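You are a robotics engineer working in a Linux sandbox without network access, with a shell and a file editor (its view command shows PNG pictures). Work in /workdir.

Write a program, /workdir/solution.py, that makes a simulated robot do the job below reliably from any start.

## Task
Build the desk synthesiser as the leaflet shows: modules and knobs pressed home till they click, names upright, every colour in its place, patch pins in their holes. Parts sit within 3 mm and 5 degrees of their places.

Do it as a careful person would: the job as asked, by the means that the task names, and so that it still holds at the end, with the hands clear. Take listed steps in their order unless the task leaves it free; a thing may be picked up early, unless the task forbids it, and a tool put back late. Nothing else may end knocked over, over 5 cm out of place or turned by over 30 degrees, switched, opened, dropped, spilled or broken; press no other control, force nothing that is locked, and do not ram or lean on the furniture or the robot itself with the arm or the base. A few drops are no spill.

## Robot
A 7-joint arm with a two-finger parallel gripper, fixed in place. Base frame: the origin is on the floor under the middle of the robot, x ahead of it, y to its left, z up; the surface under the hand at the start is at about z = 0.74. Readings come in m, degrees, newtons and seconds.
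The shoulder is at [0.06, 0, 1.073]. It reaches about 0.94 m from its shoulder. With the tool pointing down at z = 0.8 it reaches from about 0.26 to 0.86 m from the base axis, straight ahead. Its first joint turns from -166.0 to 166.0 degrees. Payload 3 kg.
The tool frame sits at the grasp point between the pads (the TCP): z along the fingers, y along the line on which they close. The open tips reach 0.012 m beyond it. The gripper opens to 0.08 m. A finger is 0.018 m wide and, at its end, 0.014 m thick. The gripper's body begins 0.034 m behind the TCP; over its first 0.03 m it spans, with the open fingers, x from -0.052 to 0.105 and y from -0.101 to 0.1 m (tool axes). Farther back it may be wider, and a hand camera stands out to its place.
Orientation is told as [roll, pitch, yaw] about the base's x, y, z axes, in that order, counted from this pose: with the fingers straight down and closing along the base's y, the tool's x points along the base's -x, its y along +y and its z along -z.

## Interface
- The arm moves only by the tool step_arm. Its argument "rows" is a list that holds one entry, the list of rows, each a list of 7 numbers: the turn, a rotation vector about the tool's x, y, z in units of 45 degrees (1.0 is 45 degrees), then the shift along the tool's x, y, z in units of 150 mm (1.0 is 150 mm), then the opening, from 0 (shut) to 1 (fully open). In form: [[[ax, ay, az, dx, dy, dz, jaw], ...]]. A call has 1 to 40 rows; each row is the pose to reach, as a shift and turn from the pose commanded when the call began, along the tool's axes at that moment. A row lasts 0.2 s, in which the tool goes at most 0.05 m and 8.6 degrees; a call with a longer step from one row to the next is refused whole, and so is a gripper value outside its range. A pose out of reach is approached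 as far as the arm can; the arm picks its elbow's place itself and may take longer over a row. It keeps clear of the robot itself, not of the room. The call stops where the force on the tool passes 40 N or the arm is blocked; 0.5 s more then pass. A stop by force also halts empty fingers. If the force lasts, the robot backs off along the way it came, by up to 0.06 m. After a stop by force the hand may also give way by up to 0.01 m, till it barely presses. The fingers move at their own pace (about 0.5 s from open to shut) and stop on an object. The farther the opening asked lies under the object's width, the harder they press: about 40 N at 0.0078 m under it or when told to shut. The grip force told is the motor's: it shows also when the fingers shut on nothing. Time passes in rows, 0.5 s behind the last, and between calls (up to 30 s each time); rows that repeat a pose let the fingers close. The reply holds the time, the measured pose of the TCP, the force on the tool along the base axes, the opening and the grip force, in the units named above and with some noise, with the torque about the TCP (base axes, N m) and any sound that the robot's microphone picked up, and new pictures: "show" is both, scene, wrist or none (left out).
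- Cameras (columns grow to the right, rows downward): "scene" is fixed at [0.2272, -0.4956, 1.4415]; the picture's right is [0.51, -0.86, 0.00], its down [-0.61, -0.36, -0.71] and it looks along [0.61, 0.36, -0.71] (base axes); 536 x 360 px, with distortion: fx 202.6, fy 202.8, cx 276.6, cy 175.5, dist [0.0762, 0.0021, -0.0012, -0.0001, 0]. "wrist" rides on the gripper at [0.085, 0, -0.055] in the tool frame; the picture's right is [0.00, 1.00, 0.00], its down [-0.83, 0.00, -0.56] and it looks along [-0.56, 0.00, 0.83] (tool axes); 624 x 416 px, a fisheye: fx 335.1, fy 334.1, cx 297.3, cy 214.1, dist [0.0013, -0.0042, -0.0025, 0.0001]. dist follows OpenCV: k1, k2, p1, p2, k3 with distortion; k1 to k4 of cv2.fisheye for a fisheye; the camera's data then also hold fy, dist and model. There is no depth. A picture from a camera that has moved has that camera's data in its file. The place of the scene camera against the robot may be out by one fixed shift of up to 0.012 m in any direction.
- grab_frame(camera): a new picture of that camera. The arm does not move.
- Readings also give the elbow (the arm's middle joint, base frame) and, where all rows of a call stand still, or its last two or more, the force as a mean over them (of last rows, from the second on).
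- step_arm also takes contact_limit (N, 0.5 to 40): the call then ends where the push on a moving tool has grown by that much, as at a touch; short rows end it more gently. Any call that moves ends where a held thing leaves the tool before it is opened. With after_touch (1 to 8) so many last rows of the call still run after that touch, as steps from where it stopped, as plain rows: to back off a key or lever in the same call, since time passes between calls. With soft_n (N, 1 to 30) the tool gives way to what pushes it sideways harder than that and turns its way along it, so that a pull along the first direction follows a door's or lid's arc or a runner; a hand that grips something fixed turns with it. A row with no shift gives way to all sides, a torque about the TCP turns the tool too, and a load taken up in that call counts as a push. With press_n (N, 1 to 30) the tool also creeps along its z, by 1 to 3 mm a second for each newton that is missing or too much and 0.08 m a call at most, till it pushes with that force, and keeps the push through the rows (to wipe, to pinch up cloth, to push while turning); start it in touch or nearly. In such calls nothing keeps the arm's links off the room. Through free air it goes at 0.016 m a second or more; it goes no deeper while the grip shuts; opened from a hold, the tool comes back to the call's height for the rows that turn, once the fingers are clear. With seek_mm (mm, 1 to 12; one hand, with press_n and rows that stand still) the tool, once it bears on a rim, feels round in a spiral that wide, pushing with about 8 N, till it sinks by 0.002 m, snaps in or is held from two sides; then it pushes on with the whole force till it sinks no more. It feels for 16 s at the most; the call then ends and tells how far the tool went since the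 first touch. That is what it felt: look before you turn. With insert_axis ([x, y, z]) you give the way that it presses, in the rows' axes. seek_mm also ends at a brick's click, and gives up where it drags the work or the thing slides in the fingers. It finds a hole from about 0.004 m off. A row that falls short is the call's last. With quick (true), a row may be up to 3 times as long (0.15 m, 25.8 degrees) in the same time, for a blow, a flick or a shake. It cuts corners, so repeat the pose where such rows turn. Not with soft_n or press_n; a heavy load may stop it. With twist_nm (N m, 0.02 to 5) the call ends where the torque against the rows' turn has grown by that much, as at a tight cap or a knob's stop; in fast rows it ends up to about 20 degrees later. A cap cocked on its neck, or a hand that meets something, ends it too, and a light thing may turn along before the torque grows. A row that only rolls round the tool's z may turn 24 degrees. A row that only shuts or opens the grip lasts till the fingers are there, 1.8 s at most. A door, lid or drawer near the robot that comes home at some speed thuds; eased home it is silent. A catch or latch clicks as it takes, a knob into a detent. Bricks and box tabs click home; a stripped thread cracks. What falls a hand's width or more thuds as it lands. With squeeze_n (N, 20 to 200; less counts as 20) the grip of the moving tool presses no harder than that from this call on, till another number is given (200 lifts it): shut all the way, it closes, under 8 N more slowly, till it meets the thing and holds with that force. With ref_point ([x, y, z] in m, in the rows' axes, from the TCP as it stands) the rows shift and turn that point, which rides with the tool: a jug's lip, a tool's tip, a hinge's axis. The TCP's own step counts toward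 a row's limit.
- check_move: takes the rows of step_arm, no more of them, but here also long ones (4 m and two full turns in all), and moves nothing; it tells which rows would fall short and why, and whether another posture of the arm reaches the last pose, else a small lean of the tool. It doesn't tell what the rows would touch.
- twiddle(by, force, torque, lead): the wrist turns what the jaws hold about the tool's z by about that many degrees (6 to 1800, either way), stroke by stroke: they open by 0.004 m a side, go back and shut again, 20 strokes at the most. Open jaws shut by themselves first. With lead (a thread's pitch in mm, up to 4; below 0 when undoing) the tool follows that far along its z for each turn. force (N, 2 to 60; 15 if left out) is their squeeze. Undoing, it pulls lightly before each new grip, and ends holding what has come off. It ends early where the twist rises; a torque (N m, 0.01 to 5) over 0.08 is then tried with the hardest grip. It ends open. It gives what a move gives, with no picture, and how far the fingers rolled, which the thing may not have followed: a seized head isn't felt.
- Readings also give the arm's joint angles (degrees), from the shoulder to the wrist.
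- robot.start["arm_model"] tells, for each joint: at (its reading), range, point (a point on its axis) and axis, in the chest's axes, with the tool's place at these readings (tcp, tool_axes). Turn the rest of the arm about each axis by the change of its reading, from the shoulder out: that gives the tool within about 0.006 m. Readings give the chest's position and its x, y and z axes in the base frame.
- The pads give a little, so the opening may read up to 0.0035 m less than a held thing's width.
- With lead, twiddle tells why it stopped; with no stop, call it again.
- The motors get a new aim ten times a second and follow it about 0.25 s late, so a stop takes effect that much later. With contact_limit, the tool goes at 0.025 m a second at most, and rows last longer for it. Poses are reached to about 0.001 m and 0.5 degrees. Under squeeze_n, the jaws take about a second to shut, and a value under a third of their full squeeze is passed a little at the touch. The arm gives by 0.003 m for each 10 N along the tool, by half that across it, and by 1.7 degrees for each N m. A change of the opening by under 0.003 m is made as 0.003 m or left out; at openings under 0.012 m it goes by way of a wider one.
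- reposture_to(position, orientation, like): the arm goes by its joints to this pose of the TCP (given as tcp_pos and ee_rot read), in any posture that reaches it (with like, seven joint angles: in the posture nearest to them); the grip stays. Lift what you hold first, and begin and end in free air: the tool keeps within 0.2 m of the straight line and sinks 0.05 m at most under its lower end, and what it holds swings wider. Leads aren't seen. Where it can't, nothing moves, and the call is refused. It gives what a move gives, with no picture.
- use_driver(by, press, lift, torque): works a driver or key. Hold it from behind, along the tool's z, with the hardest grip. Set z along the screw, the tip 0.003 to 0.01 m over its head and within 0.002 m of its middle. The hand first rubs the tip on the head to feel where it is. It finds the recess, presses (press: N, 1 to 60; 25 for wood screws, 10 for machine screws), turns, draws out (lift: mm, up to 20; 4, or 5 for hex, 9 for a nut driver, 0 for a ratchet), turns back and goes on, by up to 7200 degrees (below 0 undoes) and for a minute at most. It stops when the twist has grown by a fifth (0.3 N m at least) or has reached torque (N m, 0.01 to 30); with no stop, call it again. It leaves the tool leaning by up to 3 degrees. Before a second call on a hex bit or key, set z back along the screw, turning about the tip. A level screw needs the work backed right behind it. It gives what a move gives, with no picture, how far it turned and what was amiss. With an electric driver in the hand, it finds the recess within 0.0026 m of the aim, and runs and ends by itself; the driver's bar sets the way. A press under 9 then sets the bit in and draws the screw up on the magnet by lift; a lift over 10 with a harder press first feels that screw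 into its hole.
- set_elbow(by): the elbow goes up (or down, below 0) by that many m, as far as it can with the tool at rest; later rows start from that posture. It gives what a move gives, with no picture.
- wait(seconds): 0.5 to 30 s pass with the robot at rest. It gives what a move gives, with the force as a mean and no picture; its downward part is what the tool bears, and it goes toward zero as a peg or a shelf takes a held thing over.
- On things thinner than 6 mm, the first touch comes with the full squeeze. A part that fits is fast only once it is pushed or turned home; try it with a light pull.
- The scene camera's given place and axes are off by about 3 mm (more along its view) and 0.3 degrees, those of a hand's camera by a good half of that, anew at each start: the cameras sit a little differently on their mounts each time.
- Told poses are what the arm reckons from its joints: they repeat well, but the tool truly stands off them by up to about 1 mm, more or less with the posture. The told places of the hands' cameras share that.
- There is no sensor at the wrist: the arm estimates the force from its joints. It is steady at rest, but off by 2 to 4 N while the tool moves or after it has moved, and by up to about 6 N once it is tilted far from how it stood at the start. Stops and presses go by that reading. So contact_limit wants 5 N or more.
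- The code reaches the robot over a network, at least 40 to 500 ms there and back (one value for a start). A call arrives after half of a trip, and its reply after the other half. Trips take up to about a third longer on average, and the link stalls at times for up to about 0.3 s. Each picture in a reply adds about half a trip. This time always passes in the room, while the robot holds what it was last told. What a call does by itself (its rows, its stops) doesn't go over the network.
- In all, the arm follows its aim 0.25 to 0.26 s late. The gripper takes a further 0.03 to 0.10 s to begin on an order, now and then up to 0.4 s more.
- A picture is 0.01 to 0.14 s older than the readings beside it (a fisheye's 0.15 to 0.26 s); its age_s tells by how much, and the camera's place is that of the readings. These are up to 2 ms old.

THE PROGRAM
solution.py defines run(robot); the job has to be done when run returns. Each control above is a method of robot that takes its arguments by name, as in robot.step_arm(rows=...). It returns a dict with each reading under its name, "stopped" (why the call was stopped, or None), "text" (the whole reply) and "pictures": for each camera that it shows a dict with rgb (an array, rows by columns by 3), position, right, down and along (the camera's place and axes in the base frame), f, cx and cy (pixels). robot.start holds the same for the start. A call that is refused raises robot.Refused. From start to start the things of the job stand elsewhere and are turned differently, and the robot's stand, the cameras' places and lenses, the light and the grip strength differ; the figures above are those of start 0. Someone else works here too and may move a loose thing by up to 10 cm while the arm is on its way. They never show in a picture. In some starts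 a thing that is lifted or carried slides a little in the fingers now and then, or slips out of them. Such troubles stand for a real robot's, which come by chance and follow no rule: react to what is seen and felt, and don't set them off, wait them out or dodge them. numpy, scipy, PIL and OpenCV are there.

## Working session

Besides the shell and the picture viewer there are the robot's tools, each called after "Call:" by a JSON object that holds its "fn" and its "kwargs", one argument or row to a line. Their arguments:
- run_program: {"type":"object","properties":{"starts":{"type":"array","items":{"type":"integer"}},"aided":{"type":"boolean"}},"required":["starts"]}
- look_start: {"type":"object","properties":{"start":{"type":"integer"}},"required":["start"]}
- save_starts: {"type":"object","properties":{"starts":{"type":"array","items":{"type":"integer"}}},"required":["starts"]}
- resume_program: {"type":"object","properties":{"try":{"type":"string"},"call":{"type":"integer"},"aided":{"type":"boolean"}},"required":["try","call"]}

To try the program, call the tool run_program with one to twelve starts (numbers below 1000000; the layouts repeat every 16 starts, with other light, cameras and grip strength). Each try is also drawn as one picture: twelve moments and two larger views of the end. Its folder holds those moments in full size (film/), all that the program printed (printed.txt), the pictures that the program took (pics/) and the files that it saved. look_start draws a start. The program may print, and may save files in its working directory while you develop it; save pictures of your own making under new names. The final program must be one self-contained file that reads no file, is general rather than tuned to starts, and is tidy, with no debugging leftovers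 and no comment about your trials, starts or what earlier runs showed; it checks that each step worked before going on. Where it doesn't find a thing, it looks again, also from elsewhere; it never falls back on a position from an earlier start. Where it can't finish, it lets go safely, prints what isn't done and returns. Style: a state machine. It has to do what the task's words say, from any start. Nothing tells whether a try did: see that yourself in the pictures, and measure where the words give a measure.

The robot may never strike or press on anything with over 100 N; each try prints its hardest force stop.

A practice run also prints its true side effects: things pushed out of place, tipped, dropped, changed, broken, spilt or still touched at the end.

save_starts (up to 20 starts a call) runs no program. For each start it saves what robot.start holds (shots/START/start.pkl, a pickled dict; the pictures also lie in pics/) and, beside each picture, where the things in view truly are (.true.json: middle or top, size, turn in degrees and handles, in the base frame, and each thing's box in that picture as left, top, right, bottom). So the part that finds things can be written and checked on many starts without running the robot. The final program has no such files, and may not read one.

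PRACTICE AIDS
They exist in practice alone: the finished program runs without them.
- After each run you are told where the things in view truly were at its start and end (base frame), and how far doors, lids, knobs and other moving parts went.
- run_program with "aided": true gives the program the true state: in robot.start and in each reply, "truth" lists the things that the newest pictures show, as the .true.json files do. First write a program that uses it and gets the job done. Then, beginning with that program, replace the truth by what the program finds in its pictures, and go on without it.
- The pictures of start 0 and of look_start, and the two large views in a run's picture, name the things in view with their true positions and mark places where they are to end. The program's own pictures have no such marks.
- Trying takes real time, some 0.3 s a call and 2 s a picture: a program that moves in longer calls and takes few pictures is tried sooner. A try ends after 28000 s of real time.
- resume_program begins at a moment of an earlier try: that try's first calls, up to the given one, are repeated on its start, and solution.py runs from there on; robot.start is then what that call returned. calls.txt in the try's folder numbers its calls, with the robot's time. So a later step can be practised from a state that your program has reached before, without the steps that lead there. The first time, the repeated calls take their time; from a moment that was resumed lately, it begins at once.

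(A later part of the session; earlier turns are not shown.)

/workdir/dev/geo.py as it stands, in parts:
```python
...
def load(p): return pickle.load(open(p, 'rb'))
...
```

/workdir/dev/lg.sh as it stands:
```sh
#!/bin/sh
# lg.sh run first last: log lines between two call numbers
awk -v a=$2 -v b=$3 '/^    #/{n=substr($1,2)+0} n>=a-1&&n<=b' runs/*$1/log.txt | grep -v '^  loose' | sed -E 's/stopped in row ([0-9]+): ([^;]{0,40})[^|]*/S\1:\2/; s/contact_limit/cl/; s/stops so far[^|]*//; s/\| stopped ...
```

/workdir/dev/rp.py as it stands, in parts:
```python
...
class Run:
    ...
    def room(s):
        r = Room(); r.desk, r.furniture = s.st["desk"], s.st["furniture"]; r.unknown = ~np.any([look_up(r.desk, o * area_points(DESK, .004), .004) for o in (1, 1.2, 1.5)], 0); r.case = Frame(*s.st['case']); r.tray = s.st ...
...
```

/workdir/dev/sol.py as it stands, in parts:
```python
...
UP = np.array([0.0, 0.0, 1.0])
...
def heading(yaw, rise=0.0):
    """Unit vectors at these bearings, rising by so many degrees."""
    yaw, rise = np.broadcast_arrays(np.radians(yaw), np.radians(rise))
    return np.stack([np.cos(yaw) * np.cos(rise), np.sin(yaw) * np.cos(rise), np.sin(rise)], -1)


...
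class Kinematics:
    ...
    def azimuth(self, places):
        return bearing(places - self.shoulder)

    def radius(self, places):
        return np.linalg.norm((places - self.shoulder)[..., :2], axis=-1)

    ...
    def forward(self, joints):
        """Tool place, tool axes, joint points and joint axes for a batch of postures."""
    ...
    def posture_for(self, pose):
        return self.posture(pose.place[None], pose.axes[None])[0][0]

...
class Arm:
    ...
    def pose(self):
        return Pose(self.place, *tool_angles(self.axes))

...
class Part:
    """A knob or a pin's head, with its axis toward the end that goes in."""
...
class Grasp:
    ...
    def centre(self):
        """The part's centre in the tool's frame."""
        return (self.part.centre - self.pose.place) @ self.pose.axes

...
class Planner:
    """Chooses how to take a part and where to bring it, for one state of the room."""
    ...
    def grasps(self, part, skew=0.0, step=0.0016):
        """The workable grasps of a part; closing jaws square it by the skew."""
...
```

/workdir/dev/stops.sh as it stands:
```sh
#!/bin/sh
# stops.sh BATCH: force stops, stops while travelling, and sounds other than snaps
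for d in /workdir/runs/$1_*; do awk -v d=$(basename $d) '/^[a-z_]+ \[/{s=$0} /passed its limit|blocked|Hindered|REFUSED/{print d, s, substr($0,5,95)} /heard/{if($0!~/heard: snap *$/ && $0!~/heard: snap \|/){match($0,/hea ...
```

Call:
{"fn": "run_program", "kwargs": {
  "starts": [114,115,116,117,118,120,121,122,123,124]
}}

```text
start 114: the program ran to its end; ended at 1112 s after 460 calls; force stops 0; side effects: none; picture: runs/029_start114/film.png
truly, at the start (base frame, m): synthesiser case middle [0.439, 0.305, 0.762], turned -122.0 degrees; patch pin middle [0.745, 0.26, 0.746], turned 27.0 degrees; patch pin middle [0.805, 0.057, 0.746], turned 130.0 degrees; patch pin middle [0.761, -0.039, 0.746], turned 85.0 degrees; patch pin middle [0.761, 0.197, 0.746], turned -73.0 degrees; patch pin middle [0.817, 0.1, 0.753], turned 67.0 degrees; patch pin middle [0.695, 0.194, 0.755], turned 150.0 degrees; oscillator module middle [0.301, 0.565, 0.769], turned -48.0 degrees; filter module middle [0.241, 0.408, 0.769], turned -48.0 degrees; envelope module middle [0.25, 0.62, 0.769], turned -48.0 degrees; echo module middle [0.177, 0.49, 0.769], turned -167.0 degrees; output module middle [0.351, 0.509, 0.769], turned -48.0 degrees; round knob middle [0.556, 0.041, 0.754], turned -174.0 degrees; round knob middle [0.587, -0.075, 0.748], turned -27.0 degrees; round knob middle [0.644, -0.073, 0.754], turned 97.0 degrees; round knob middle [0.66, 0.111, 0.754], turned 166.0 degrees
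truly, at the end (base frame, m): synthesiser case middle [0.439, 0.304, 0.762], turned -122.0 degrees; patch pin middle [0.411, 0.218, 0.783], turned 175.0 degrees; patch pin middle [0.369, 0.193, 0.783], turned -136.0 degrees; patch pin middle [0.362, 0.222, 0.783], turned -167.0 degrees; patch pin middle [0.32, 0.198, 0.783], turned 133.0 degrees; patch pin middle [0.355, 0.253, 0.783], turned -127.0 degrees; patch pin middle [0.375, 0.163, 0.783], turned -107.0 degrees; oscillator module middle [0.515, 0.424, 0.777], turned -123.0 degrees; filter module middle [0.49, 0.386, 0.777], turned -122.0 degrees; envelope module middle [0.466, 0.347, 0.777], turned -122.0 degrees; echo module middle [0.441, 0.308, 0.777], turned -122.0 degrees; output module middle [0.417, 0.269, 0.777], turned -122.0 degrees; round knob middle [0.445, 0.251, 0.793], turned -169.0 degrees; round knob middle [0.495, 0.329, 0.793], turned 14.0 degrees; round knob middle [0.437, 0.365, 0.793], turned 123.0 degrees; round knob middle [0.462, 0.404, 0.793], turned 125.0 degrees
fitted 20 calls 461 real 2165 MB 452 pops 0 after_slip@71 search_again@265 after_slip@315 search_again@348 gone@364 search_again@364 unwind@368

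start 115: the program ran to its end; ended at 1635 s after 577 calls; force stops 0; side effects: none; picture: runs/029_start115/film.png
truly, at the start (base frame, m): synthesiser case middle [0.504, 0.364, 0.762], turned 134.0 degrees; patch pin middle [0.757, 0.251, 0.754], turned 139.0 degrees; patch pin middle [0.785, 0.073, 0.746], turned 160.0 degrees; patch pin middle [0.711, 0.07, 0.752], turned -62.0 degrees; patch pin middle [0.743, 0.306, 0.746], turned 36.0 degrees; patch pin middle [0.785, 0.17, 0.764], turned -45.0 degrees; patch pin middle [0.823, 0.252, 0.746], turned 1.0 degrees; oscillator module middle [0.279, 0.626, 0.769], turned -45.0 degrees; filter module middle [0.226, 0.467, 0.769], turned -45.0 degrees; envelope module middle [0.226, 0.679, 0.769], turned -45.0 degrees; echo module middle [0.158, 0.547, 0.769], turned 82.0 degrees; output module middle [0.332, 0.573, 0.769], turned -45.0 degrees; round knob middle [0.505, 0.19, 0.748], turned -142.0 degrees; round knob middle [0.842, 0.176, 0.748], turned 98.0 degrees; round knob middle [0.62, -0.001, 0.754], turned 57.0 degrees; round knob middle [0.545, 0.174, 0.748], turned -112.0 degrees
truly, at the end (base frame, m): synthesiser case middle [0.504, 0.364, 0.762], turned 133.0 degrees; patch pin middle [0.412, 0.46, 0.783], turned 28.0 degrees; patch pin middle [0.427, 0.412, 0.783], turned -17.0 degrees; patch pin middle [0.429, 0.506, 0.783], turned 56.0 degrees; patch pin middle [0.444, 0.459, 0.783], turned 13.0 degrees; patch pin middle [0.382, 0.461, 0.783], turned 56.0 degrees; patch pin middle [0.475, 0.458, 0.783], turned -92.0 degrees; oscillator module middle [0.601, 0.261, 0.777], turned 133.0 degrees; filter module middle [0.57, 0.295, 0.777], turned 133.0 degrees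; envelope module middle [0.538, 0.328, 0.777], turned 134.0 degrees; echo module middle [0.506, 0.361, 0.777], turned 133.0 degrees; output module middle [0.475, 0.395, 0.777], turned 133.0 degrees; round knob middle [0.531, 0.385, 0.793], turned -130.0 degrees; round knob middle [0.934, 0.203, 0.748], turned 99.0 degrees; round knob middle [0.545, 0.271, 0.793], turned 47.0 degrees; round knob middle [0.594, 0.318, 0.793], turned -119.0 degrees
Not done: the upper knob of the envelope module.
fitted 19 calls 578 real 2681 MB 454 pops 1 missed@170 gone@173 give_up_part@190 give_up_part@195 give_up_part@197 give_up_part@201 give_up_part@206 search_again@206 search_again@231 search_again@252 gone@269 search_again@269 gone@454 give_up_part@489 give_up_part@493 give_up_part@497 give_up_part@502 search_again@502 give_up_part@535 give_up_part@539 give_up_part@543 give_up_part@548 search_again@548

start 116: the program ran to its end; ended at 961 s after 399 calls; force stops 0; side effects: none; picture: runs/029_start116/film.png
truly, at the start (base frame, m): synthesiser case middle [0.494, 0.369, 0.762], turned -44.0 degrees; patch pin middle [0.718, 0.281, 0.752], turned 135.0 degrees; patch pin middle [0.788, 0.076, 0.746], turned -144.0 degrees; patch pin middle [0.73, 0.173, 0.752], turned 57.0 degrees; patch pin middle [0.707, 0.445, 0.746], turned 37.0 degrees; patch pin middle [0.848, 0.213, 0.752], turned 37.0 degrees; patch pin middle [0.733, 0.327, 0.756], turned -146.0 degrees; oscillator module middle [0.315, 0.661, 0.769], turned -45.0 degrees; filter module middle [0.262, 0.502, 0.769], turned -45.0 degrees; envelope module middle [0.262, 0.714, 0.769], turned -45.0 degrees; echo module middle [0.161, 0.571, 0.769], turned 14.0 degrees; output module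 middle [0.368, 0.608, 0.769], turned -45.0 degrees; round knob middle [0.646, 0.204, 0.754], turned -10.0 degrees; round knob middle [0.668, 0.124, 0.754], turned 45.0 degrees; round knob middle [0.672, 0.069, 0.754], turned 88.0 degrees; round knob middle [0.504, 0.182, 0.748], turned 170.0 degrees
truly, at the end (base frame, m): synthesiser case middle [0.494, 0.369, 0.762], turned -44.0 degrees; patch pin middle [0.589, 0.277, 0.783], turned -120.0 degrees; patch pin middle [0.572, 0.323, 0.783], turned -151.0 degrees; patch pin middle [0.559, 0.276, 0.783], turned 106.0 degrees; patch pin middle [0.574, 0.23, 0.783], turned 2.0 degrees; patch pin middle [0.621, 0.278, 0.783], turned -118.0 degrees; patch pin middle [0.527, 0.276, 0.783], turned -149.0 degrees; oscillator module middle [0.392, 0.467, 0.777], turned -44.0 degrees; filter module middle [0.425, 0.435, 0.777], turned -44.0 degrees; envelope module middle [0.458, 0.403, 0.777], turned -44.0 degrees; echo module middle [0.491, 0.371, 0.777], turned -44.0 degrees; output module middle [0.524, 0.339, 0.777], turned -44.0 degrees; round knob middle [0.548, 0.364, 0.793], turned -16.0 degrees; round knob middle [0.368, 0.443, 0.793], turned 46.0 degrees; round knob middle [0.435, 0.379, 0.793], turned 89.0 degrees; round knob middle [0.482, 0.428, 0.793], turned 168.0 degrees
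fitted 20 calls 400 real 1873 MB 452 pops 0 after_slip@74 after_slip@324

start 117: the program ran to its end; ended at 990 s after 404 calls; force stops 0; side effects: none; picture: runs/029_start117/film.png
truly, at the start (base frame, m): synthesiser case middle [0.481, 0.347, 0.762], turned 69.0 degrees; patch pin middle [0.734, 0.297, 0.746], turned -174.0 degrees; patch pin middle [0.855, 0.085, 0.746], turned 135.0 degrees; patch pin middle [0.81, 0.052, 0.746], turned -18.0 degrees; patch pin middle [0.703, 0.261, 0.746], turned 84.0 degrees; patch pin middle [0.696, -0.002, 0.752], turned -20.0 degrees; patch pin middle [0.822, 0.252, 0.746], turned -117.0 degrees; oscillator module middle [0.32, 0.597, 0.769], turned -43.0 degrees; filter module middle [0.273, 0.436, 0.769], turned -43.0 degrees; envelope module middle [0.265, 0.648, 0.769], turned -43.0 degrees; echo module middle [0.186, 0.507, 0.769], turned -46.0 degrees; output module middle [0.375, 0.546, 0.769], turned -43.0 degrees; round knob middle [0.501, 0.085, 0.748], turned -30.0 degrees; round knob middle [0.654, 0.059, 0.754], turned 155.0 degrees; round knob middle [0.703, -0.098, 0.748], turned -123.0 degrees; round knob middle [0.59, 0.18, 0.748], turned -27.0 degrees
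truly, at the end (base frame, m): synthesiser case middle [0.481, 0.347, 0.762], turned 69.0 degrees; patch pin middle [0.529, 0.469, 0.783], turned 83.0 degrees; patch pin middle [0.492, 0.437, 0.783], turned -24.0 degrees; patch pin middle [0.578, 0.474, 0.783], turned 113.0 degrees; patch pin middle [0.541, 0.441, 0.783], turned -130.0 degrees; patch pin middle [0.554, 0.413, 0.783], turned -37.0 degrees; patch pin middle [0.516, 0.498, 0.783], turned 38.0 degrees; oscillator module middle [0.43, 0.214, 0.777], turned 69.0 degrees; filter module middle [0.446, 0.257, 0.777], turned 69.0 degrees; envelope module middle [0.463, 0.3, 0.777], turned 69.0 degrees; echo module middle [0.48, 0.343, 0.777], turned 69.0 degrees; output module middle [0.496, 0.386, 0.777], turned 68.0 degrees; round knob middle [0.511, 0.331, 0.793], turned -29.0 degrees; round knob middle [0.461, 0.202, 0.793], turned 150.0 degrees; round knob middle [0.495, 0.288, 0.793], turned -144.0 degrees; round knob middle [0.431, 0.312, 0.793], turned -31.0 degrees
fitted 20 calls 405 real 1881 MB 452 pops 1 missed@85 gone@88

start 118: the program ran to its end; ended at 1072 s after 454 calls; force stops 2, the hardest at 40 N; side effects: none; picture: runs/029_start118/film.png
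truly, at the start (base frame, m): synthesiser case middle [0.443, 0.308, 0.762], turned -46.0 degrees; patch pin middle [0.722, 0.238, 0.746], turned -109.0 degrees; patch pin middle [0.785, 0.06, 0.746], turned -3.0 degrees; patch pin middle [0.719, 0.04, 0.746], turned 166.0 degrees; patch pin middle [0.673, 0.239, 0.754], turned 70.0 degrees; patch pin middle [0.799, 0.19, 0.746], turned 10.0 degrees; patch pin middle [0.625, 0.3, 0.746], turned -161.0 degrees; oscillator module middle [0.264, 0.606, 0.769], turned -45.0 degrees; filter module middle [0.21, 0.447, 0.769], turned -45.0 degrees; envelope module middle [0.211, 0.659, 0.769], turned -45.0 degrees; echo module middle [0.118, 0.541, 0.77], turned -100.0 degrees; output module middle [0.317, 0.553, 0.769], turned -45.0 degrees; round knob middle [0.616, 0.1, 0.754], turned -168.0 degrees; round knob middle [0.598, 0.053, 0.754], turned 45.0 degrees; round knob middle [0.527, -0.016, 0.748], turned 57.0 degrees; round knob middle [0.447, 0.096, 0.748], turned -146.0 degrees
truly, at the end (base frame, m): synthesiser case middle [0.442, 0.308, 0.762], turned -46.0 degrees; patch pin middle [0.535, 0.214, 0.783], turned -90.0 degrees; patch pin middle [0.519, 0.261, 0.783], turned -135.0 degrees; patch pin middle [0.504, 0.215, 0.783], turned 149.0 degrees; patch pin middle [0.519, 0.167, 0.783], turned -21.0 degrees; patch pin middle [0.566, 0.214, 0.783], turned -61.0 degrees; patch pin middle [0.473, 0.215, 0.783], turned 96.0 degrees; oscillator module middle [0.343, 0.41, 0.777], turned -46.0 degrees; filter module middle [0.375, 0.377, 0.777], turned -45.0 degrees; envelope module middle [0.407, 0.344, 0.777], turned -45.0 degrees; echo module middle [0.44, 0.311, 0.777], turned -46.0 degrees; output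 module middle [0.472, 0.278, 0.777], turned -46.0 degrees; round knob middle [0.367, 0.433, 0.793], turned -165.0 degrees; round knob middle [0.351, 0.353, 0.793], turned 45.0 degrees; round knob middle [0.399, 0.401, 0.793], turned 63.0 degrees; round knob middle [0.432, 0.368, 0.793], turned -149.0 degrees
truly, parts that move: kitchen scale tare button slides from 0 (shut) to 2 (open) mm: -0 at the start, -0 to -0 on the way, -0 at the end
fitted 20 calls 455 real 2053 MB 452 pops 0 after_slip@95 after_slip@124 missed@148 gone@150 missed@341 missed@352

start 120: the program ran to its end; ended at 956 s after 385 calls; force stops 0; side effects: none; picture: runs/029_start120/film.png
truly, at the start (base frame, m): synthesiser case middle [0.481, 0.405, 0.762], turned -102.0 degrees; patch pin middle [0.752, 0.343, 0.746], turned 115.0 degrees; patch pin middle [0.732, 0.147, 0.752], turned -94.0 degrees; patch pin middle [0.759, 0.157, 0.752], turned -121.0 degrees; patch pin middle [0.699, 0.351, 0.746], turned -28.0 degrees; patch pin middle [0.82, 0.205, 0.764], turned -45.0 degrees; patch pin middle [0.737, 0.386, 0.746], turned -63.0 degrees; oscillator module middle [0.335, 0.683, 0.769], turned -46.0 degrees; filter module middle [0.28, 0.525, 0.769], turned -46.0 degrees; envelope module middle [0.283, 0.737, 0.769], turned -46.0 degrees; echo module middle [0.175, 0.632, 0.769], turned -46.0 degrees; output module middle [0.387, 0.629, 0.769], turned -46.0 degrees; round knob middle [0.663, 0.174, 0.754], turned 69.0 degrees; round knob middle [0.689, 0.119, 0.754], turned 99.0 degrees; round knob middle [0.651, 0.0, 0.748], turned 97.0 degrees; round knob middle [0.633, 0.159, 0.754], turned 45.0 degrees
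truly, at the end (base frame, m): synthesiser case middle [0.481, 0.405, 0.762], turned -102.0 degrees; patch pin middle [0.453, 0.276, 0.783], turned -162.0 degrees; patch pin middle [0.484, 0.314, 0.783], turned -148.0 degrees; patch pin middle [0.436, 0.301, 0.783], turned -146.0 degrees; patch pin middle [0.406, 0.263, 0.783], turned 63.0 degrees; patch pin middle [0.419, 0.328, 0.783], turned 34.0 degrees; patch pin middle [0.47, 0.25, 0.783], turned 174.0 degrees; oscillator module middle [0.51, 0.544, 0.777], turned -102.0 degrees; filter module middle [0.501, 0.499, 0.777], turned -102.0 degrees; envelope module middle [0.491, 0.454, 0.777], turned -102.0 degrees; echo module middle [0.481, 0.409, 0.777], turned -102.0 degrees; output module middle [0.472, 0.364, 0.777], turned -102.0 degrees; round knob middle [0.544, 0.536, 0.793], turned 72.0 degrees; round knob middle [0.524, 0.447, 0.793], turned 109.0 degrees; round knob middle [0.534, 0.491, 0.793], turned 23.0 degrees; round knob middle [0.477, 0.551, 0.793], turned 48.0 degrees
fitted 20 calls 386 real 1837 MB 452 pops 1 unwind@39 noentry@206 missed@218 gone@220 search_again@233

start 121: the program ran to its end; ended at 898 s after 376 calls; force stops 0; side effects: none; picture: runs/029_start121/film.png
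truly, at the start (base frame, m): synthesiser case middle [0.685, -0.069, 0.762], turned 8.0 degrees; patch pin middle [0.836, -0.379, 0.746], turned -9.0 degrees; patch pin middle [0.725, -0.385, 0.764], turned -90.0 degrees; patch pin middle [0.665, -0.454, 0.746], turned -87.0 degrees; patch pin middle [0.86, -0.269, 0.746], turned -92.0 degrees; patch pin middle [0.655, -0.318, 0.752], turned -172.0 degrees; oscillator module middle [0.74, 0.295, 0.769], turned -90.0 degrees; filter module middle [0.653, 0.094, 0.763], turned 124.0 degrees; envelope module middle [0.74, 0.37, 0.769], turned -90.0 degrees; echo module middle [0.585, 0.346, 0.769], turned -88.0 degrees; output module middle [0.74, 0.22, 0.769], turned -90.0 degrees; round knob middle [0.61, -0.204, 0.748], turned 7.0 degrees; round knob middle [0.627, -0.355, 0.754], turned -171.0 degrees; round knob middle [0.56, -0.385, 0.754], turned 0.0 degrees; round knob middle [0.535, -0.203, 0.748], turned -7.0 degrees; round knob middle [0.532, -0.334, 0.754], turned 68.0 degrees
truly, at the end (base frame, m): synthesiser case middle [0.683, -0.07, 0.762], turned 8.0 degrees; patch pin middle [0.815, -0.051, 0.783], turned -67.0 degrees; patch pin middle [0.768, -0.035, 0.783], turned -97.0 degrees; patch pin middle [0.842, -0.092, 0.783], turned 108.0 degrees; patch pin middle [0.795, -0.077, 0.783], turned -173.0 degrees; patch pin middle [0.777, -0.101, 0.783], turned 150.0 degrees; patch pin middle [0.833, -0.027, 0.783], turned 7.0 degrees; oscillator module middle [0.543, -0.089, 0.777], turned 8.0 degrees; filter module middle [0.588, -0.083, 0.777], turned 8.0 degrees; envelope module middle [0.634, -0.077, 0.777], turned 8.0 degrees; echo module middle [0.679, -0.07, 0.777], turned 8.0 degrees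; output module middle [0.725, -0.064, 0.777], turned 8.0 degrees; round knob middle [0.684, -0.104, 0.793], turned -2.0 degrees; round knob middle [0.547, -0.123, 0.793], turned 161.0 degrees; round knob middle [0.675, -0.037, 0.793], turned -38.0 degrees; round knob middle [0.629, -0.043, 0.793], turned 13.0 degrees
fitted 20 calls 377 real 1812 MB 453 pops 0 unwind@357

start 122: the program ran to its end; ended at 905 s after 383 calls; force stops 0; side effects: none; picture: runs/029_start122/film.png
truly, at the start (base frame, m): synthesiser case middle [0.441, 0.335, 0.762], turned -50.0 degrees; patch pin middle [0.789, 0.248, 0.746], turned 93.0 degrees; patch pin middle [0.705, 0.066, 0.752], turned 64.0 degrees; patch pin middle [0.73, 0.018, 0.746], turned -101.0 degrees; patch pin middle [0.732, 0.263, 0.746], turned -178.0 degrees; patch pin middle [0.75, 0.134, 0.764], turned -45.0 degrees; patch pin middle [0.661, 0.315, 0.746], turned 0.0 degrees; oscillator module middle [0.252, 0.599, 0.769], turned -48.0 degrees; filter module middle [0.192, 0.443, 0.769], turned -48.0 degrees; envelope module middle [0.202, 0.655, 0.769], turned -48.0 degrees; echo module middle [0.127, 0.503, 0.769], turned 157.0 degrees; output module middle [0.303, 0.544, 0.769], turned -48.0 degrees; round knob middle [0.49, 0.125, 0.748], turned 128.0 degrees; round knob middle [0.598, 0.053, 0.754], turned 45.0 degrees; round knob middle [0.598, -0.018, 0.754], turned 45.0 degrees; round knob middle [0.447, 0.082, 0.748], turned 88.0 degrees
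truly, at the end (base frame, m): synthesiser case middle [0.439, 0.334, 0.762], turned -49.0 degrees; patch pin middle [0.526, 0.234, 0.783], turned 57.0 degrees; patch pin middle [0.514, 0.282, 0.783], turned -136.0 degrees; patch pin middle [0.508, 0.189, 0.783], turned -140.0 degrees; patch pin middle [0.495, 0.236, 0.783], turned -99.0 degrees; patch pin middle [0.557, 0.233, 0.783], turned -124.0 degrees; patch pin middle [0.464, 0.238, 0.783], turned 164.0 degrees; oscillator module middle [0.346, 0.44, 0.777], turned -49.0 degrees; filter module middle [0.376, 0.406, 0.777], turned -49.0 degrees; envelope module middle [0.406, 0.371, 0.777], turned -49.0 degrees; echo module middle [0.436, 0.337, 0.777], turned -49.0 degrees; output module middle [0.467, 0.302, 0.777], turned -49.0 degrees; round knob middle [0.492, 0.324, 0.793], turned 123.0 degrees; round knob middle [0.32, 0.418, 0.793], turned 41.0 degrees; round knob middle [0.462, 0.359, 0.793], turned 41.0 degrees; round knob middle [0.432, 0.394, 0.793], turned 84.0 degrees
fitted 20 calls 384 real 1726 MB 449 pops 0 missed@257 gone@259 search_again@259 search_again@282

start 123: the program ran to its end; ended at 1074 s after 401 calls; force stops 0; side effects: none; picture: runs/029_start123/film.png
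truly, at the start (base frame, m): synthesiser case middle [0.576, 0.376, 0.762], turned 52.0 degrees; patch pin middle [0.761, 0.342, 0.746], turned -163.0 degrees; patch pin middle [0.772, 0.221, 0.746], turned 142.0 degrees; patch pin middle [0.779, 0.287, 0.746], turned -112.0 degrees; oscillator module middle [0.448, 0.641, 0.769], turned -35.0 degrees; filter module middle [0.422, 0.475, 0.769], turned -35.0 degrees; envelope module middle [0.387, 0.684, 0.769], turned -35.0 degrees; echo module middle [0.332, 0.543, 0.769], turned -122.0 degrees; output module middle [0.509, 0.598, 0.769], turned -35.0 degrees; round knob middle [0.698, 0.199, 0.748], turned 35.0 degrees; round knob middle [0.772, -0.011, 0.754], turned -35.0 degrees; round knob middle [0.882, 0.011, 0.748], turned -96.0 degrees; round knob middle [0.619, 0.129, 0.748], turned -40.0 degrees; round knob middle [0.921, 0.059, 0.748], turned -88.0 degrees; round knob middle [0.82, 0.037, 0.754], turned 58.0 degrees; moisture meter middle [0.627, -0.459, 0.873], turned -145.0 degrees
truly, at the end (base frame, m): synthesiser case middle [0.576, 0.376, 0.762], turned 52.0 degrees; patch pin middle [0.659, 0.479, 0.783], turned -129.0 degrees; patch pin middle [0.614, 0.458, 0.783], turned -158.0 degrees; patch pin middle [0.662, 0.449, 0.783], turned 106.0 degrees; patch pin middle [0.707, 0.469, 0.783], turned 100.0 degrees; patch pin middle [0.666, 0.417, 0.783], turned -128.0 degrees; patch pin middle [0.655, 0.51, 0.783], turned 103.0 degrees; oscillator module middle [0.488, 0.265, 0.777], turned 52.0 degrees; filter module middle [0.517, 0.301, 0.777], turned 52.0 degrees; envelope module middle [0.545, 0.337, 0.777], turned 52.0 degrees; echo module middle [0.574, 0.373, 0.777], turned 51.0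 degrees; output module middle [0.603, 0.409, 0.777], turned 52.0 degrees; round knob middle [0.601, 0.352, 0.793], turned 42.0 degrees; round knob middle [0.515, 0.244, 0.793], turned 51.0 degrees; round knob middle [0.547, 0.394, 0.793], turned -14.0 degrees; round knob middle [0.543, 0.28, 0.793], turned -159.0 degrees
truly, parts that move: heated propagator warmth selector turns from 0 (shut) to 150 (open) degrees: 0 at the start, 0 to 0 on the way, 0 at the end; heated propagator lamp switch turns from 0 (shut) to 48 (open) degrees: -0 at the start, -0 to -0 on the way, -0 at the end
fitted 20 calls 402 real 1949 MB 453 pops 0 nudge@250 search_again@265 gone@276 search_again@276

start 124: the program ran to its end; ended at 1018 s after 362 calls; force stops 0; side effects: none; picture: runs/029_start124/film.png
truly, at the start (base frame, m): synthesiser case middle [0.519, 0.405, 0.762], turned -46.0 degrees; patch pin middle [0.706, 0.432, 0.746], turned -73.0 degrees; patch pin middle [0.823, 0.123, 0.756], turned -75.0 degrees; patch pin middle [0.75, 0.205, 0.764], turned -45.0 degrees; patch pin middle [0.803, 0.324, 0.746], turned 25.0 degrees; patch pin middle [0.856, 0.204, 0.752], turned -44.0 degrees; patch pin middle [0.82, 0.278, 0.746], turned 17.0 degrees; oscillator module middle [0.32, 0.671, 0.769], turned -46.0 degrees; filter module middle [0.265, 0.513, 0.769], turned -46.0 degrees; envelope module middle [0.268, 0.725, 0.769], turned -46.0 degrees; echo module middle [0.203, 0.598, 0.769], turned -139.0 degrees; output module middle [0.373, 0.618, 0.769], turned -46.0 degrees; round knob middle [0.562, 0.197, 0.748], turned 57.0 degrees; round knob middle [0.666, 0.137, 0.754], turned 129.0 degrees; round knob middle [0.669, 0.022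, 0.754], turned -44.0 degrees; round knob middle [0.627, 0.215, 0.748], turned 27.0 degrees
truly, at the end (base frame, m): synthesiser case middle [0.519, 0.404, 0.762], turned -46.0 degrees; patch pin middle [0.597, 0.356, 0.783], turned -118.0 degrees; patch pin middle [0.611, 0.309, 0.783], turned 136.0 degrees; patch pin middle [0.579, 0.31, 0.783], turned -45.0 degrees; patch pin middle [0.595, 0.263, 0.783], turned 89.0 degrees; patch pin middle [0.549, 0.31, 0.783], turned 101.0 degrees; patch pin middle [0.642, 0.309, 0.783], turned -148.0 degrees; oscillator module middle [0.42, 0.506, 0.777], turned -46.0 degrees; filter module middle [0.452, 0.473, 0.777], turned -46.0 degrees; envelope module middle [0.484, 0.44, 0.777], turned -46.0 degrees; echo module middle [0.516, 0.407, 0.777], turned -46.0 degrees; output module middle [0.548, 0.374, 0.777], turned -46.0 degrees; round knob middle [0.445, 0.53, 0.793], turned 57.0 degrees; round knob middle [0.509, 0.464, 0.793], turned 128.0 degrees; round knob middle [0.541, 0.431, 0.793], turned -106.0 degrees; round knob middle [0.396, 0.482, 0.793], turned 73.0 degrees
fitted 20 calls 363 real 1730 MB 453 pops 1
```

```bash
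cd /workdir; sh dev/lg.sh 029_start115 160 210 170; sh dev/stops.sh 029 | cut -c1-200
```

```text
    #159 step n3  t463 [0.546, 0.2712, 0.8234] F[-1.3, -1.0, -1.8] w0.0229  
  held off[ 0.0002 -0.     -0.0003]
check [upper knob of the filter module try 1]
    #160 step n31  PIC t470 [0.475, 0.366, 0.9407] F[0.3, -1.9, -0.7] w0.08  
  case [  0.503    0.3649   0.78   133.501 ] mount [-0.     -0.0002  0.0007  0.      0.0035  0.006 ]
choose [upper knob of the filter module try 1]
  part black knob [0.8411 0.1764 0.7485] ax[-0. -0. -1.] q0.65 f0
inspect [lower knob of the filter module try 0]
    #161 step n11  PIC t473 [0.8337, 0.2351, 0.8797] F[-0.5, -0.7, -0.4] w0.08  
    #162 step n4  PIC t475 [0.8027, 0.13, 0.8792] F[-0.5, -1.3, -0.1] w0.08  
  part black knob [0.8415 0.1753 0.7485] ax[-0. -0. -1.] q0.66 f0
plan [lower knob of the filter module try 1]
  grasp [0.8447 0.1753 0.758 ] yaw 0 tilt -16 bank 0 open 0.026 c[ 0.0057 -0.      0.0083] lean -16 v2.21 -> [0.5934 0.319  0.7929]
grip [lower knob of the filter module try 1]
    #163 step n12  t479 [0.8251, 0.1543, 0.8396] F[-1.3, 0.2, -1.6] w0.0255  
    #164 step n8 cl=12.0 t481 [0.8394, 0.1688, 0.8479] F[-0.4, -1.3, -0.4] w0.0255  
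    #165 step n8  t484 [0.8439, 0.175, 0.7775] F[-0.9, -0.6, 0.2] w0.0255  
    #166 step n4 cl=8.0 t485 [0.8452, 0.1763, 0.7583] F[-0.1, -1.4, 0.3] w0.0255  
    #167 step n3  t487 [0.8451, 0.176, 0.7581] F[0.0, -1.4, 0.4] w0.0  
    #168 step n2  t488 [0.8451, 0.176, 0.7581] F[-0.1, -1.3, 0.5] w0.0261  
    #169 step n3  t490 [0.8447, 0.1755, 0.7886] F[0.0, 0.2, -0.5] w0.0261  
inspect [lower knob of the filter module try 1]
    #170 step n40  t499 [0.8386, 0.235, 0.8786] F[-0.3, -0.9, -0.6] w0.08  
    #171 step n1  PIC t500 [0.8386, 0.2341, 0.8794] F[-0.4, -0.9, -0.1] w0.08  
    #172 step n4  PIC t501 [0.8013, 0.1319, 0.8792] F[-0.1, -1.1, -0.1] w0.08  
  part black knob [0.8415 0.1753 0.7485] ax[-0. -0. -1.] q0.66 f1
choose [lower knob of the filter module try 2]
  part black knob [0.5447 0.1753 0.7485] ax[-0. -0. -1.] q0.64 f0
inspect [lower knob of the filter module try 2]
    #173 step n8  PIC t504 [0.5413, 0.2337, 0.8795] F[1.0, -1.3, -0.1] w0.08  
    #174 step n4  PIC t506 [0.5043, 0.1318, 0.879] F[0.1, -0.1, 0.9] w0.08  
  part black knob [0.5433 0.1745 0.7485] ax[-0. -0. -1.] q0.68 f0
plan [lower knob of the filter module try 3]
  grasp [0.5433 0.1745 0.756 ] yaw 30 tilt 0 bank 0 open 0.026 c[0.     0.     0.0075] lean -0 v2.56 -> [0.5934 0.319  0.7929]
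grip [lower knob of the filter module try 3]
    #175 step n22  t512 [0.5437, 0.1742, 0.7756] F[-0.7, -0.2, 0.1] w0.0255  
    #176 step n4 cl=8.0 t514 [0.5429, 0.1741, 0.7567] F[-0.8, -0.1, -0.3] w0.0255  
    #177 step n3  t515 [0.5429, 0.174, 0.7567] F[-1.0, -0.2, -0.2] w0.0151  
    #178 step n2  t517 [0.5428, 0.1734, 0.775] F[-0.1, -0.1, -1.3] w0.0151  
insert [lower knob of the filter module try 3]
    #179 step n10  t519 [0.5942, 0.3195, 0.8177] F[0.1, -0.6, -1.4] w0.0151  
    #180 step n4 cl=8.0 t521 [0.5932, 0.3189, 0.8117] F[0.1, 0.1, -0.7] w0.0151 S4:the force on the tool changed by as much
    #181 step n3 press_n=10.0 seek_mm=5 t525 [0.5935, 0.3169, 0.8019] F[-0.4, -1.5, 2.2] w0.0151 S3:it sank and bears again, or is held from
    #182 step n6 press_n=28.0 t527 [0.5948, 0.3175, 0.7965] F[-6.0, -3.4, 24.4] w0.0151  heard: snap
    #183 step n1  t528 [0.5948, 0.3175, 0.7965] F[-3.7, -2.0, 16.6] w0.0151  
    #184 step n2  t530 [0.5948, 0.3175, 0.7965] F[-0.6, -0.3, 0.0] w0.0229  
    #185 step n3  t531 [0.594, 0.3168, 0.8238] F[-0.5, 0.3, -0.8] w0.0229  
  held off[-0.0006  0.      0.0007]
check [lower knob of the filter module try 3]
    #186 step n29  PIC t538 [0.4754, 0.3661, 0.9401] F[0.3, -1.4, 0.1] w0.08  
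  case [  0.5034   0.3642   0.78   133.3839] mount [-0.     -0.0002  0.0007  0.      0.0035  0.006 ]
choose [lower knob of the filter module try 3]
  part black knob [0.9337 0.2023 0.7485] ax[-0. -0. -1.] q0.62 f0
inspect [upper knob of the envelope module try 0]
    #187 step n11  t541 [0.8626, 0.2602, 0.8861] F[-1.1, -1.9, 0.5] w0.08  
    #188 step n2 cl=12.0 PIC t544 [0.8984, 0.2496, 0.879] F[-1.0, -1.5, 0.6] w0.08  
    #189 step n4 cl=12.0 PIC t549 [0.9234, 0.1436, 0.9049] F[-1.4, -1.0, 0.1] w0.08  
  part black knob [0.9337 0.203  0.7485] ax[-0. -0. -1.] q0.66 f0
plan [upper knob of the envelope module try 1]
give_up_part [upper knob of the envelope module try 1]
choose [upper knob of the envelope module try 1]
  part black knob [0.9337 0.203  0.7485] ax[-0. -0. -1.] q0.66 f1
inspect [upper knob of the envelope module try 1]
    #190 step n1 cl=12.0 t552 [0.916, 0.1804, 0.8965] F[0.1, -2.7, 0.4] w0.08  
    #191 step n1  t553 [0.9082, 0.2167, 0.8885] F[0.3, -1.4, -0.2] w0.08  
    #192 step n2 cl=12.0 PIC t555 [0.9017, 0.2522, 0.8784] F[-0.4, -2.5, -0.8] w0.08  
    #193 step n1  t556 [0.9075, 0.2171, 0.8872] F[0.5, -1.3, 0.3] w0.08  
    #194 step n3 cl=12.0 PIC t560 [0.9204, 0.1443, 0.9063] F[-0.2, -1.3, 0.3] w0.08  
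  part black knob [0.9335 0.2033 0.7485] ax[-0. -0. -1.] q0.66 f1
plan [upper knob of the envelope module try 2]
give_up_part [upper knob of the envelope module try 2]
choose [upper knob of the envelope module try 2]
  part black knob [0.9335 0.2033 0.7485] ax[-0. -0. -1.] q0.66 f2
inspect [upper knob of the envelope module try 2]
    #195 step n4 cl=12.0 PIC t566 [0.8925, 0.2466, 0.8789] F[-0.8, -2.5, -0.3] w0.08  
    #196 step n4 cl=12.0 PIC t572 [0.9306, 0.1442, 0.9054] F[-0.2, -1.6, 1.4] w0.08  
  part black knob [0.9336 0.2031 0.7485] ax[-0. -0. -1.] q0.65 f2
plan [upper knob of the envelope module try 3]
give_up_part [upper knob of the envelope module try 3]
choose [upper knob of the envelope module try 3]
  part black knob [0.9336 0.2031 0.7485] ax[-0. -0. -1.] q0.65 f3
inspect [upper knob of the envelope module try 3]
    #197 step n2 cl=12.0 t576 [0.8969, 0.1958, 0.8921] F[0.1, -2.7, 0.2] w0.08  
    #198 step n3  PIC t577 [0.8616, 0.2461, 0.8797] F[-0.2, -1.9, 1.5] w0.08  
    #199 step n2  t579 [0.8618, 0.174, 0.8998] F[-0.4, -0.1, -1.0] w0.08  
    #200 step n2 cl=12.0 PIC t582 [0.8623, 0.1364, 0.9105] F[-0.4, -0.4, 0.6] w0.08  
  part black knob [0.9339 0.2033 0.7485] ax[-0. -0. -1.] q0.66 f3
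plan [upper knob of the envelope module try 4]
give_up_part [upper knob of the envelope module try 4]
choose [upper knob of the envelope module try 4]
  part black knob [0.9339 0.2033 0.7485] ax[-0. -0. -1.] q0.66 f4
inspect [upper knob of the envelope module try 4]
    #201 step n1 cl=12.0 t584 [0.8715, 0.1654, 0.9033] F[-0.9, -2.1, 1.3] w0.08  
    #202 step n2  t586 [0.8911, 0.2245, 0.8869] F[-0.2, -3.2, 0.5] w0.08  
    #203 step n2 cl=12.0 PIC t588 [0.9021, 0.2528, 0.8786] F[-1.2, -2.0, 0.7] w0.08  
    #204 step n1  t589 [0.9073, 0.2189, 0.8877] F[0.4, -1.0, 1.0] w0.08  
    #205 step n3 cl=12.0 PIC t593 [0.9214, 0.1439, 0.9059] F[-0.4, -0.1, 0.5] w0.08  
  part black knob [0.9335 0.2032 0.7485] ax[-0. -0. -1.] q0.66 f4
plan [upper knob of the envelope module try 5]
give_up_part [upper knob of the envelope module try 5]
choose [upper knob of the envelope module try 5]
  part black knob [0.9335 0.2032 0.7485] ax[-0. -0. -1.] q0.66 f5
search_again [upper knob of the envelope module try 5]
    #206 step n3 cl=12.0 t596 [0.8843, 0.1448, 0.9104] F[0.1, -1.4, 0.2] w0.08  
    #207 step n14  PIC t599 [0.7212, 0.1503, 0.9292] F[0.4, -0.1, -2.3] w0.08  
    #208 set_ n0  t601 [0.7214, 0.1503, 0.9292] F[-1.0, 0.5, -0.8] w0.08  out of reach, approached as far as the arm can: row 1
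    #209 step n1  PIC t602 [0.7214, 0.1504, 0.9293] F[-0.9, 0.5, -0.8] w0.08  
    #210 step n5  PIC t604 [0.5905, 0.1848, 0.9296] F[-0.9, 0.1, -2.0] w0.08  
029_start115 insert [upper knob of the filter module try 1] #155 heard: pop | stopped in row 3: it sank a
029_start115 insert [upper knob of the filter module try 1] #156 heard: snap, snap
029_start117 insert [upper knob of the envelope module try 1] #195 heard: pop | stopped in row 3: it sank a
029_start117 insert [upper knob of the envelope module try 1] #196 heard: snap, snap
029_start118 insert [filter module try 1] #62 step n6 press_n=28.0 t197 [0.3752, 0.3776, 0.7939] F[-1.6, -1.8, 1.6] w0.0089 stopped in ro
029_start118 insert [envelope module try 1] #78 step n6 press_n=28.0 t237 [0.408, 0.3453, 0.7941] F[0.1, -0.8, 1.9] w0.0086 stopped in row 
029_start120 insert [upper knob of the filter module try 1] #158 heard: pop | stopped in row 3: it sank a
029_start120 insert [upper knob of the filter module try 1] #159 heard: snap, snap
029_start124 insert [upper knob of the oscillator module try 1] #115 heard: pop | stopped in row 3: it sank a
029_start124 insert [upper knob of the oscillator module try 1] #116 heard: snap, snap
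```

View /workdir/runs/029_start115/film.png

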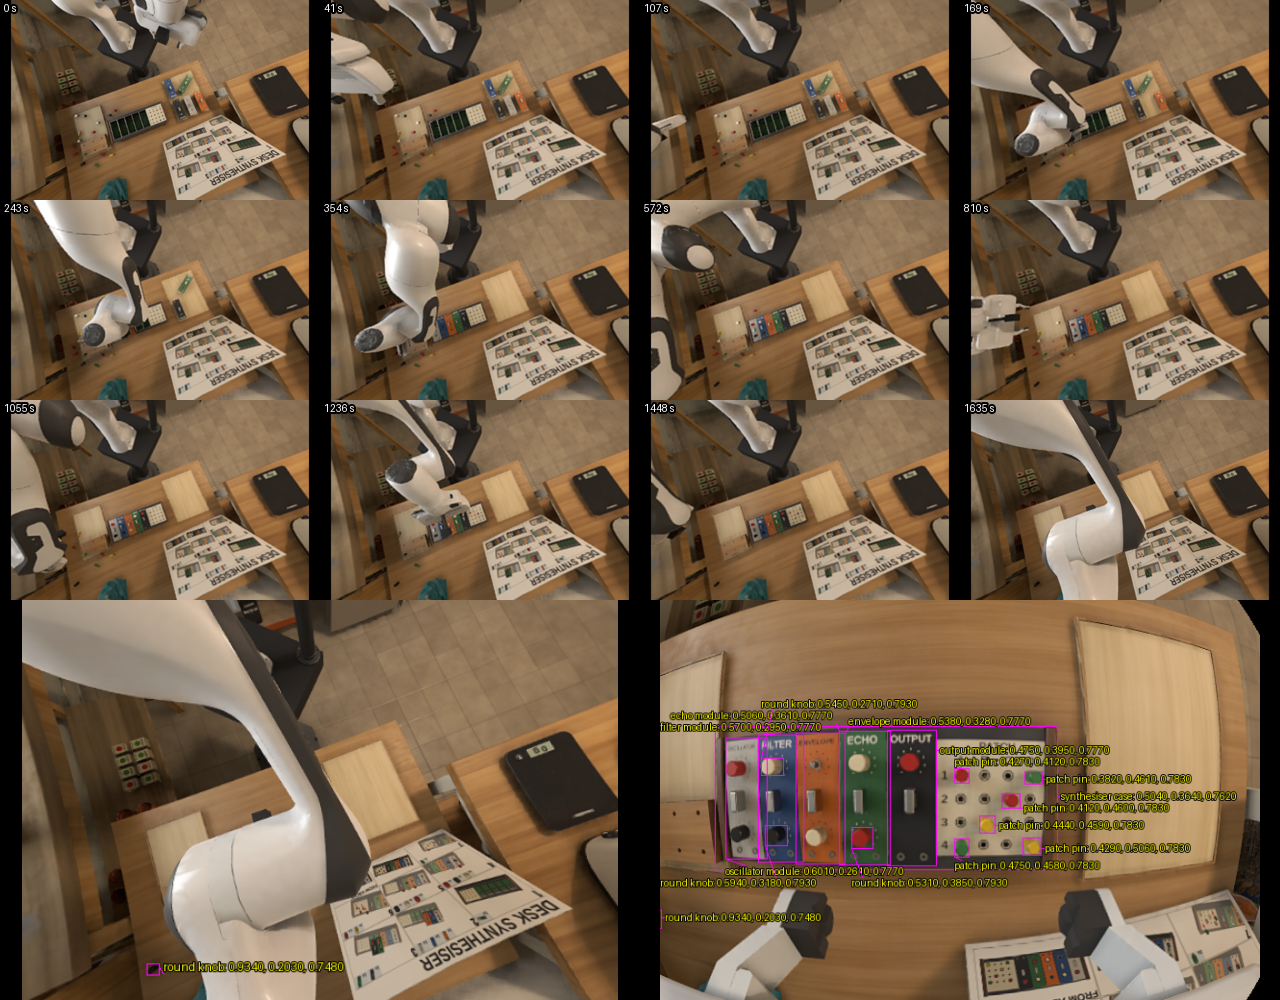

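```bash
cd /workdir/dev && cat > a.py <<'E'
from rp import *
import sol
R=Run('029_start115'); K=R.K; room=R.room()
print('shoulder',K.shoulder, K.points[1], np.degrees(K.limits).round())
p=Part('knob','black',np.array([0.9337,0.203,0.7485]),-UP); p.way_known=True
print('dist',np.linalg.norm(p.centre-K.points[1]),'r',K.radius(p.centre))
for se,sp in ((34,7),(34,2),(30,2),(27,1),(10,1)):
    sol.STRAIGHT_ELBOW=se; sol.SPARE_DEGREES=sp
    P=Planner(K,room,p); g=P.grasps(p); print(se,sp,len(g),[(round(x.pose.yaw),round(x.pose.tilt),round(x.value,2),x.centre.round(4).tolist(),np.degrees(K.posture_for(x.pose)).round().tolist()) for x in sorted(g,key=lambda x:-x.value)[:2]])
# the smallest elbow angle ever read
import glob
m=[]
for d in sorted(glob.glob('/workdir/runs/0[012]*')):
    if os.path.exists(d+'/calls.pkl'):
        C=pickle.load(open(d+'/calls.pkl','rb')); m+=[(c[2]['joint angles'][3],os.path.basename(d),i,'out of reach' in c[2]['text'] and c[0]=='step_arm') for i,c in enumerate(C) if not isinstance(c[2],str) and 'joint angles' in c[2]]
print(sorted(m)[:12]); print(sorted(x for x in m if x[3])[:12])
E
python a.py
```

```text
shoulder [ 0.0598 -0.0002  1.0732] [ 0.0598 -0.0002  1.0732] [[-164.  -99. -164.    6. -164.  -33. -209.]
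 [ 164.   99.  164.  174.  164.  179.  119.]]
dist 0.9541626784484918 r 0.8972158753299008
34 7 0 []
34 2 0 []
30 2 0 []
27 1 0 []
10 1 0 []
[(22.2, '018_start79', 324, False), (25.0, '018_start79', 330, True), (32.0, '025_start100', 335, False), (37.4, '026_start112', 66, False), (37.7, '022_start58', 436, False), (38.4, '025_start97', 1062, False), (39.3, '018_start77', 129, False), (39.4, '018_start77', 128, False), (39.4, '018_start79', 325, False), (39.7, '022_start58', 435, False), (39.8, '018_start79', 331, False), (39.9, '025_start90', 301, False)]
[(25.0, '018_start79', 330, True)]
```

```bash
cd /workdir/dev && cat > a.py <<'E'
from rp import *
import sol
from scipy.optimize import minimize
R=Run('029_start115'); K=R.K; room=R.room()
f=lambda j:-np.linalg.norm(K.forward(j[None])[0][0]-K.shoulder)
r=minimize(f,np.radians([0,60,0,40,0,100,0]),method='Nelder-Mead',options=dict(maxiter=5000,xatol=1e-5,fatol=1e-8)); print('max reach',-r.fun,np.degrees(r.x).round())
az=K.azimuth(np.array([0.9337,0.203,0.7485]))
for se,sp in ((34,7),(27,2)):
    sol.STRAIGHT_ELBOW=se; sol.SPARE_DEGREES=sp
    for rad in (.85,.87,.88,.885,.89,.895):
        c=np.append(K.shoulder[:2],.7485)+rad*heading(az)
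        p=Part('knob','black',c,-UP); p.way_known=True
        P=Planner(K,room,p); g=P.grasps(p); print(se,sp,rad,round(np.linalg.norm(c-K.shoulder),4),len(g),[(round(x.pose.yaw),round(x.pose.tilt),round(x.value,2),x.centre.round(4).tolist(),np.degrees(K.posture_for(x.pose)).round().tolist()) for x in sorted(g,key=lambda x:-x.value)[:1]])
E
python a.py
```

```text
max reach 0.9444057561336148 [ 0. 82.  0. 27. -0. 11.  0.]
34 7 0.85 0.9099 30 [(165, 32, np.float64(1.87), [-0.0055, 0.0, 0.0089], [22.0, 76.0, -15.0, 54.0, -10.0, 25.0, -135.0])]
34 7 0.87 0.9286 0 []
34 7 0.88 0.938 0 []
34 7 0.885 0.9427 0 []
34 7 0.89 0.9474 0 []
34 7 0.895 0.9521 0 []
27 2 0.85 0.9099 30 [(345, -24, np.float64(1.99), [0.0056, -0.0, 0.0086], [18.0, 79.0, -8.0, 42.0, -8.0, 38.0, 38.0])]
27 2 0.87 0.9286 8 [(165, 32, np.float64(1.45), [-0.0055, 0.0, 0.0089], [19.0, 86.0, -14.0, 33.0, -9.0, 35.0, -137.0])]
27 2 0.88 0.938 0 []
27 2 0.885 0.9427 0 []
27 2 0.89 0.9474 0 []
27 2 0.895 0.9521 0 []
```

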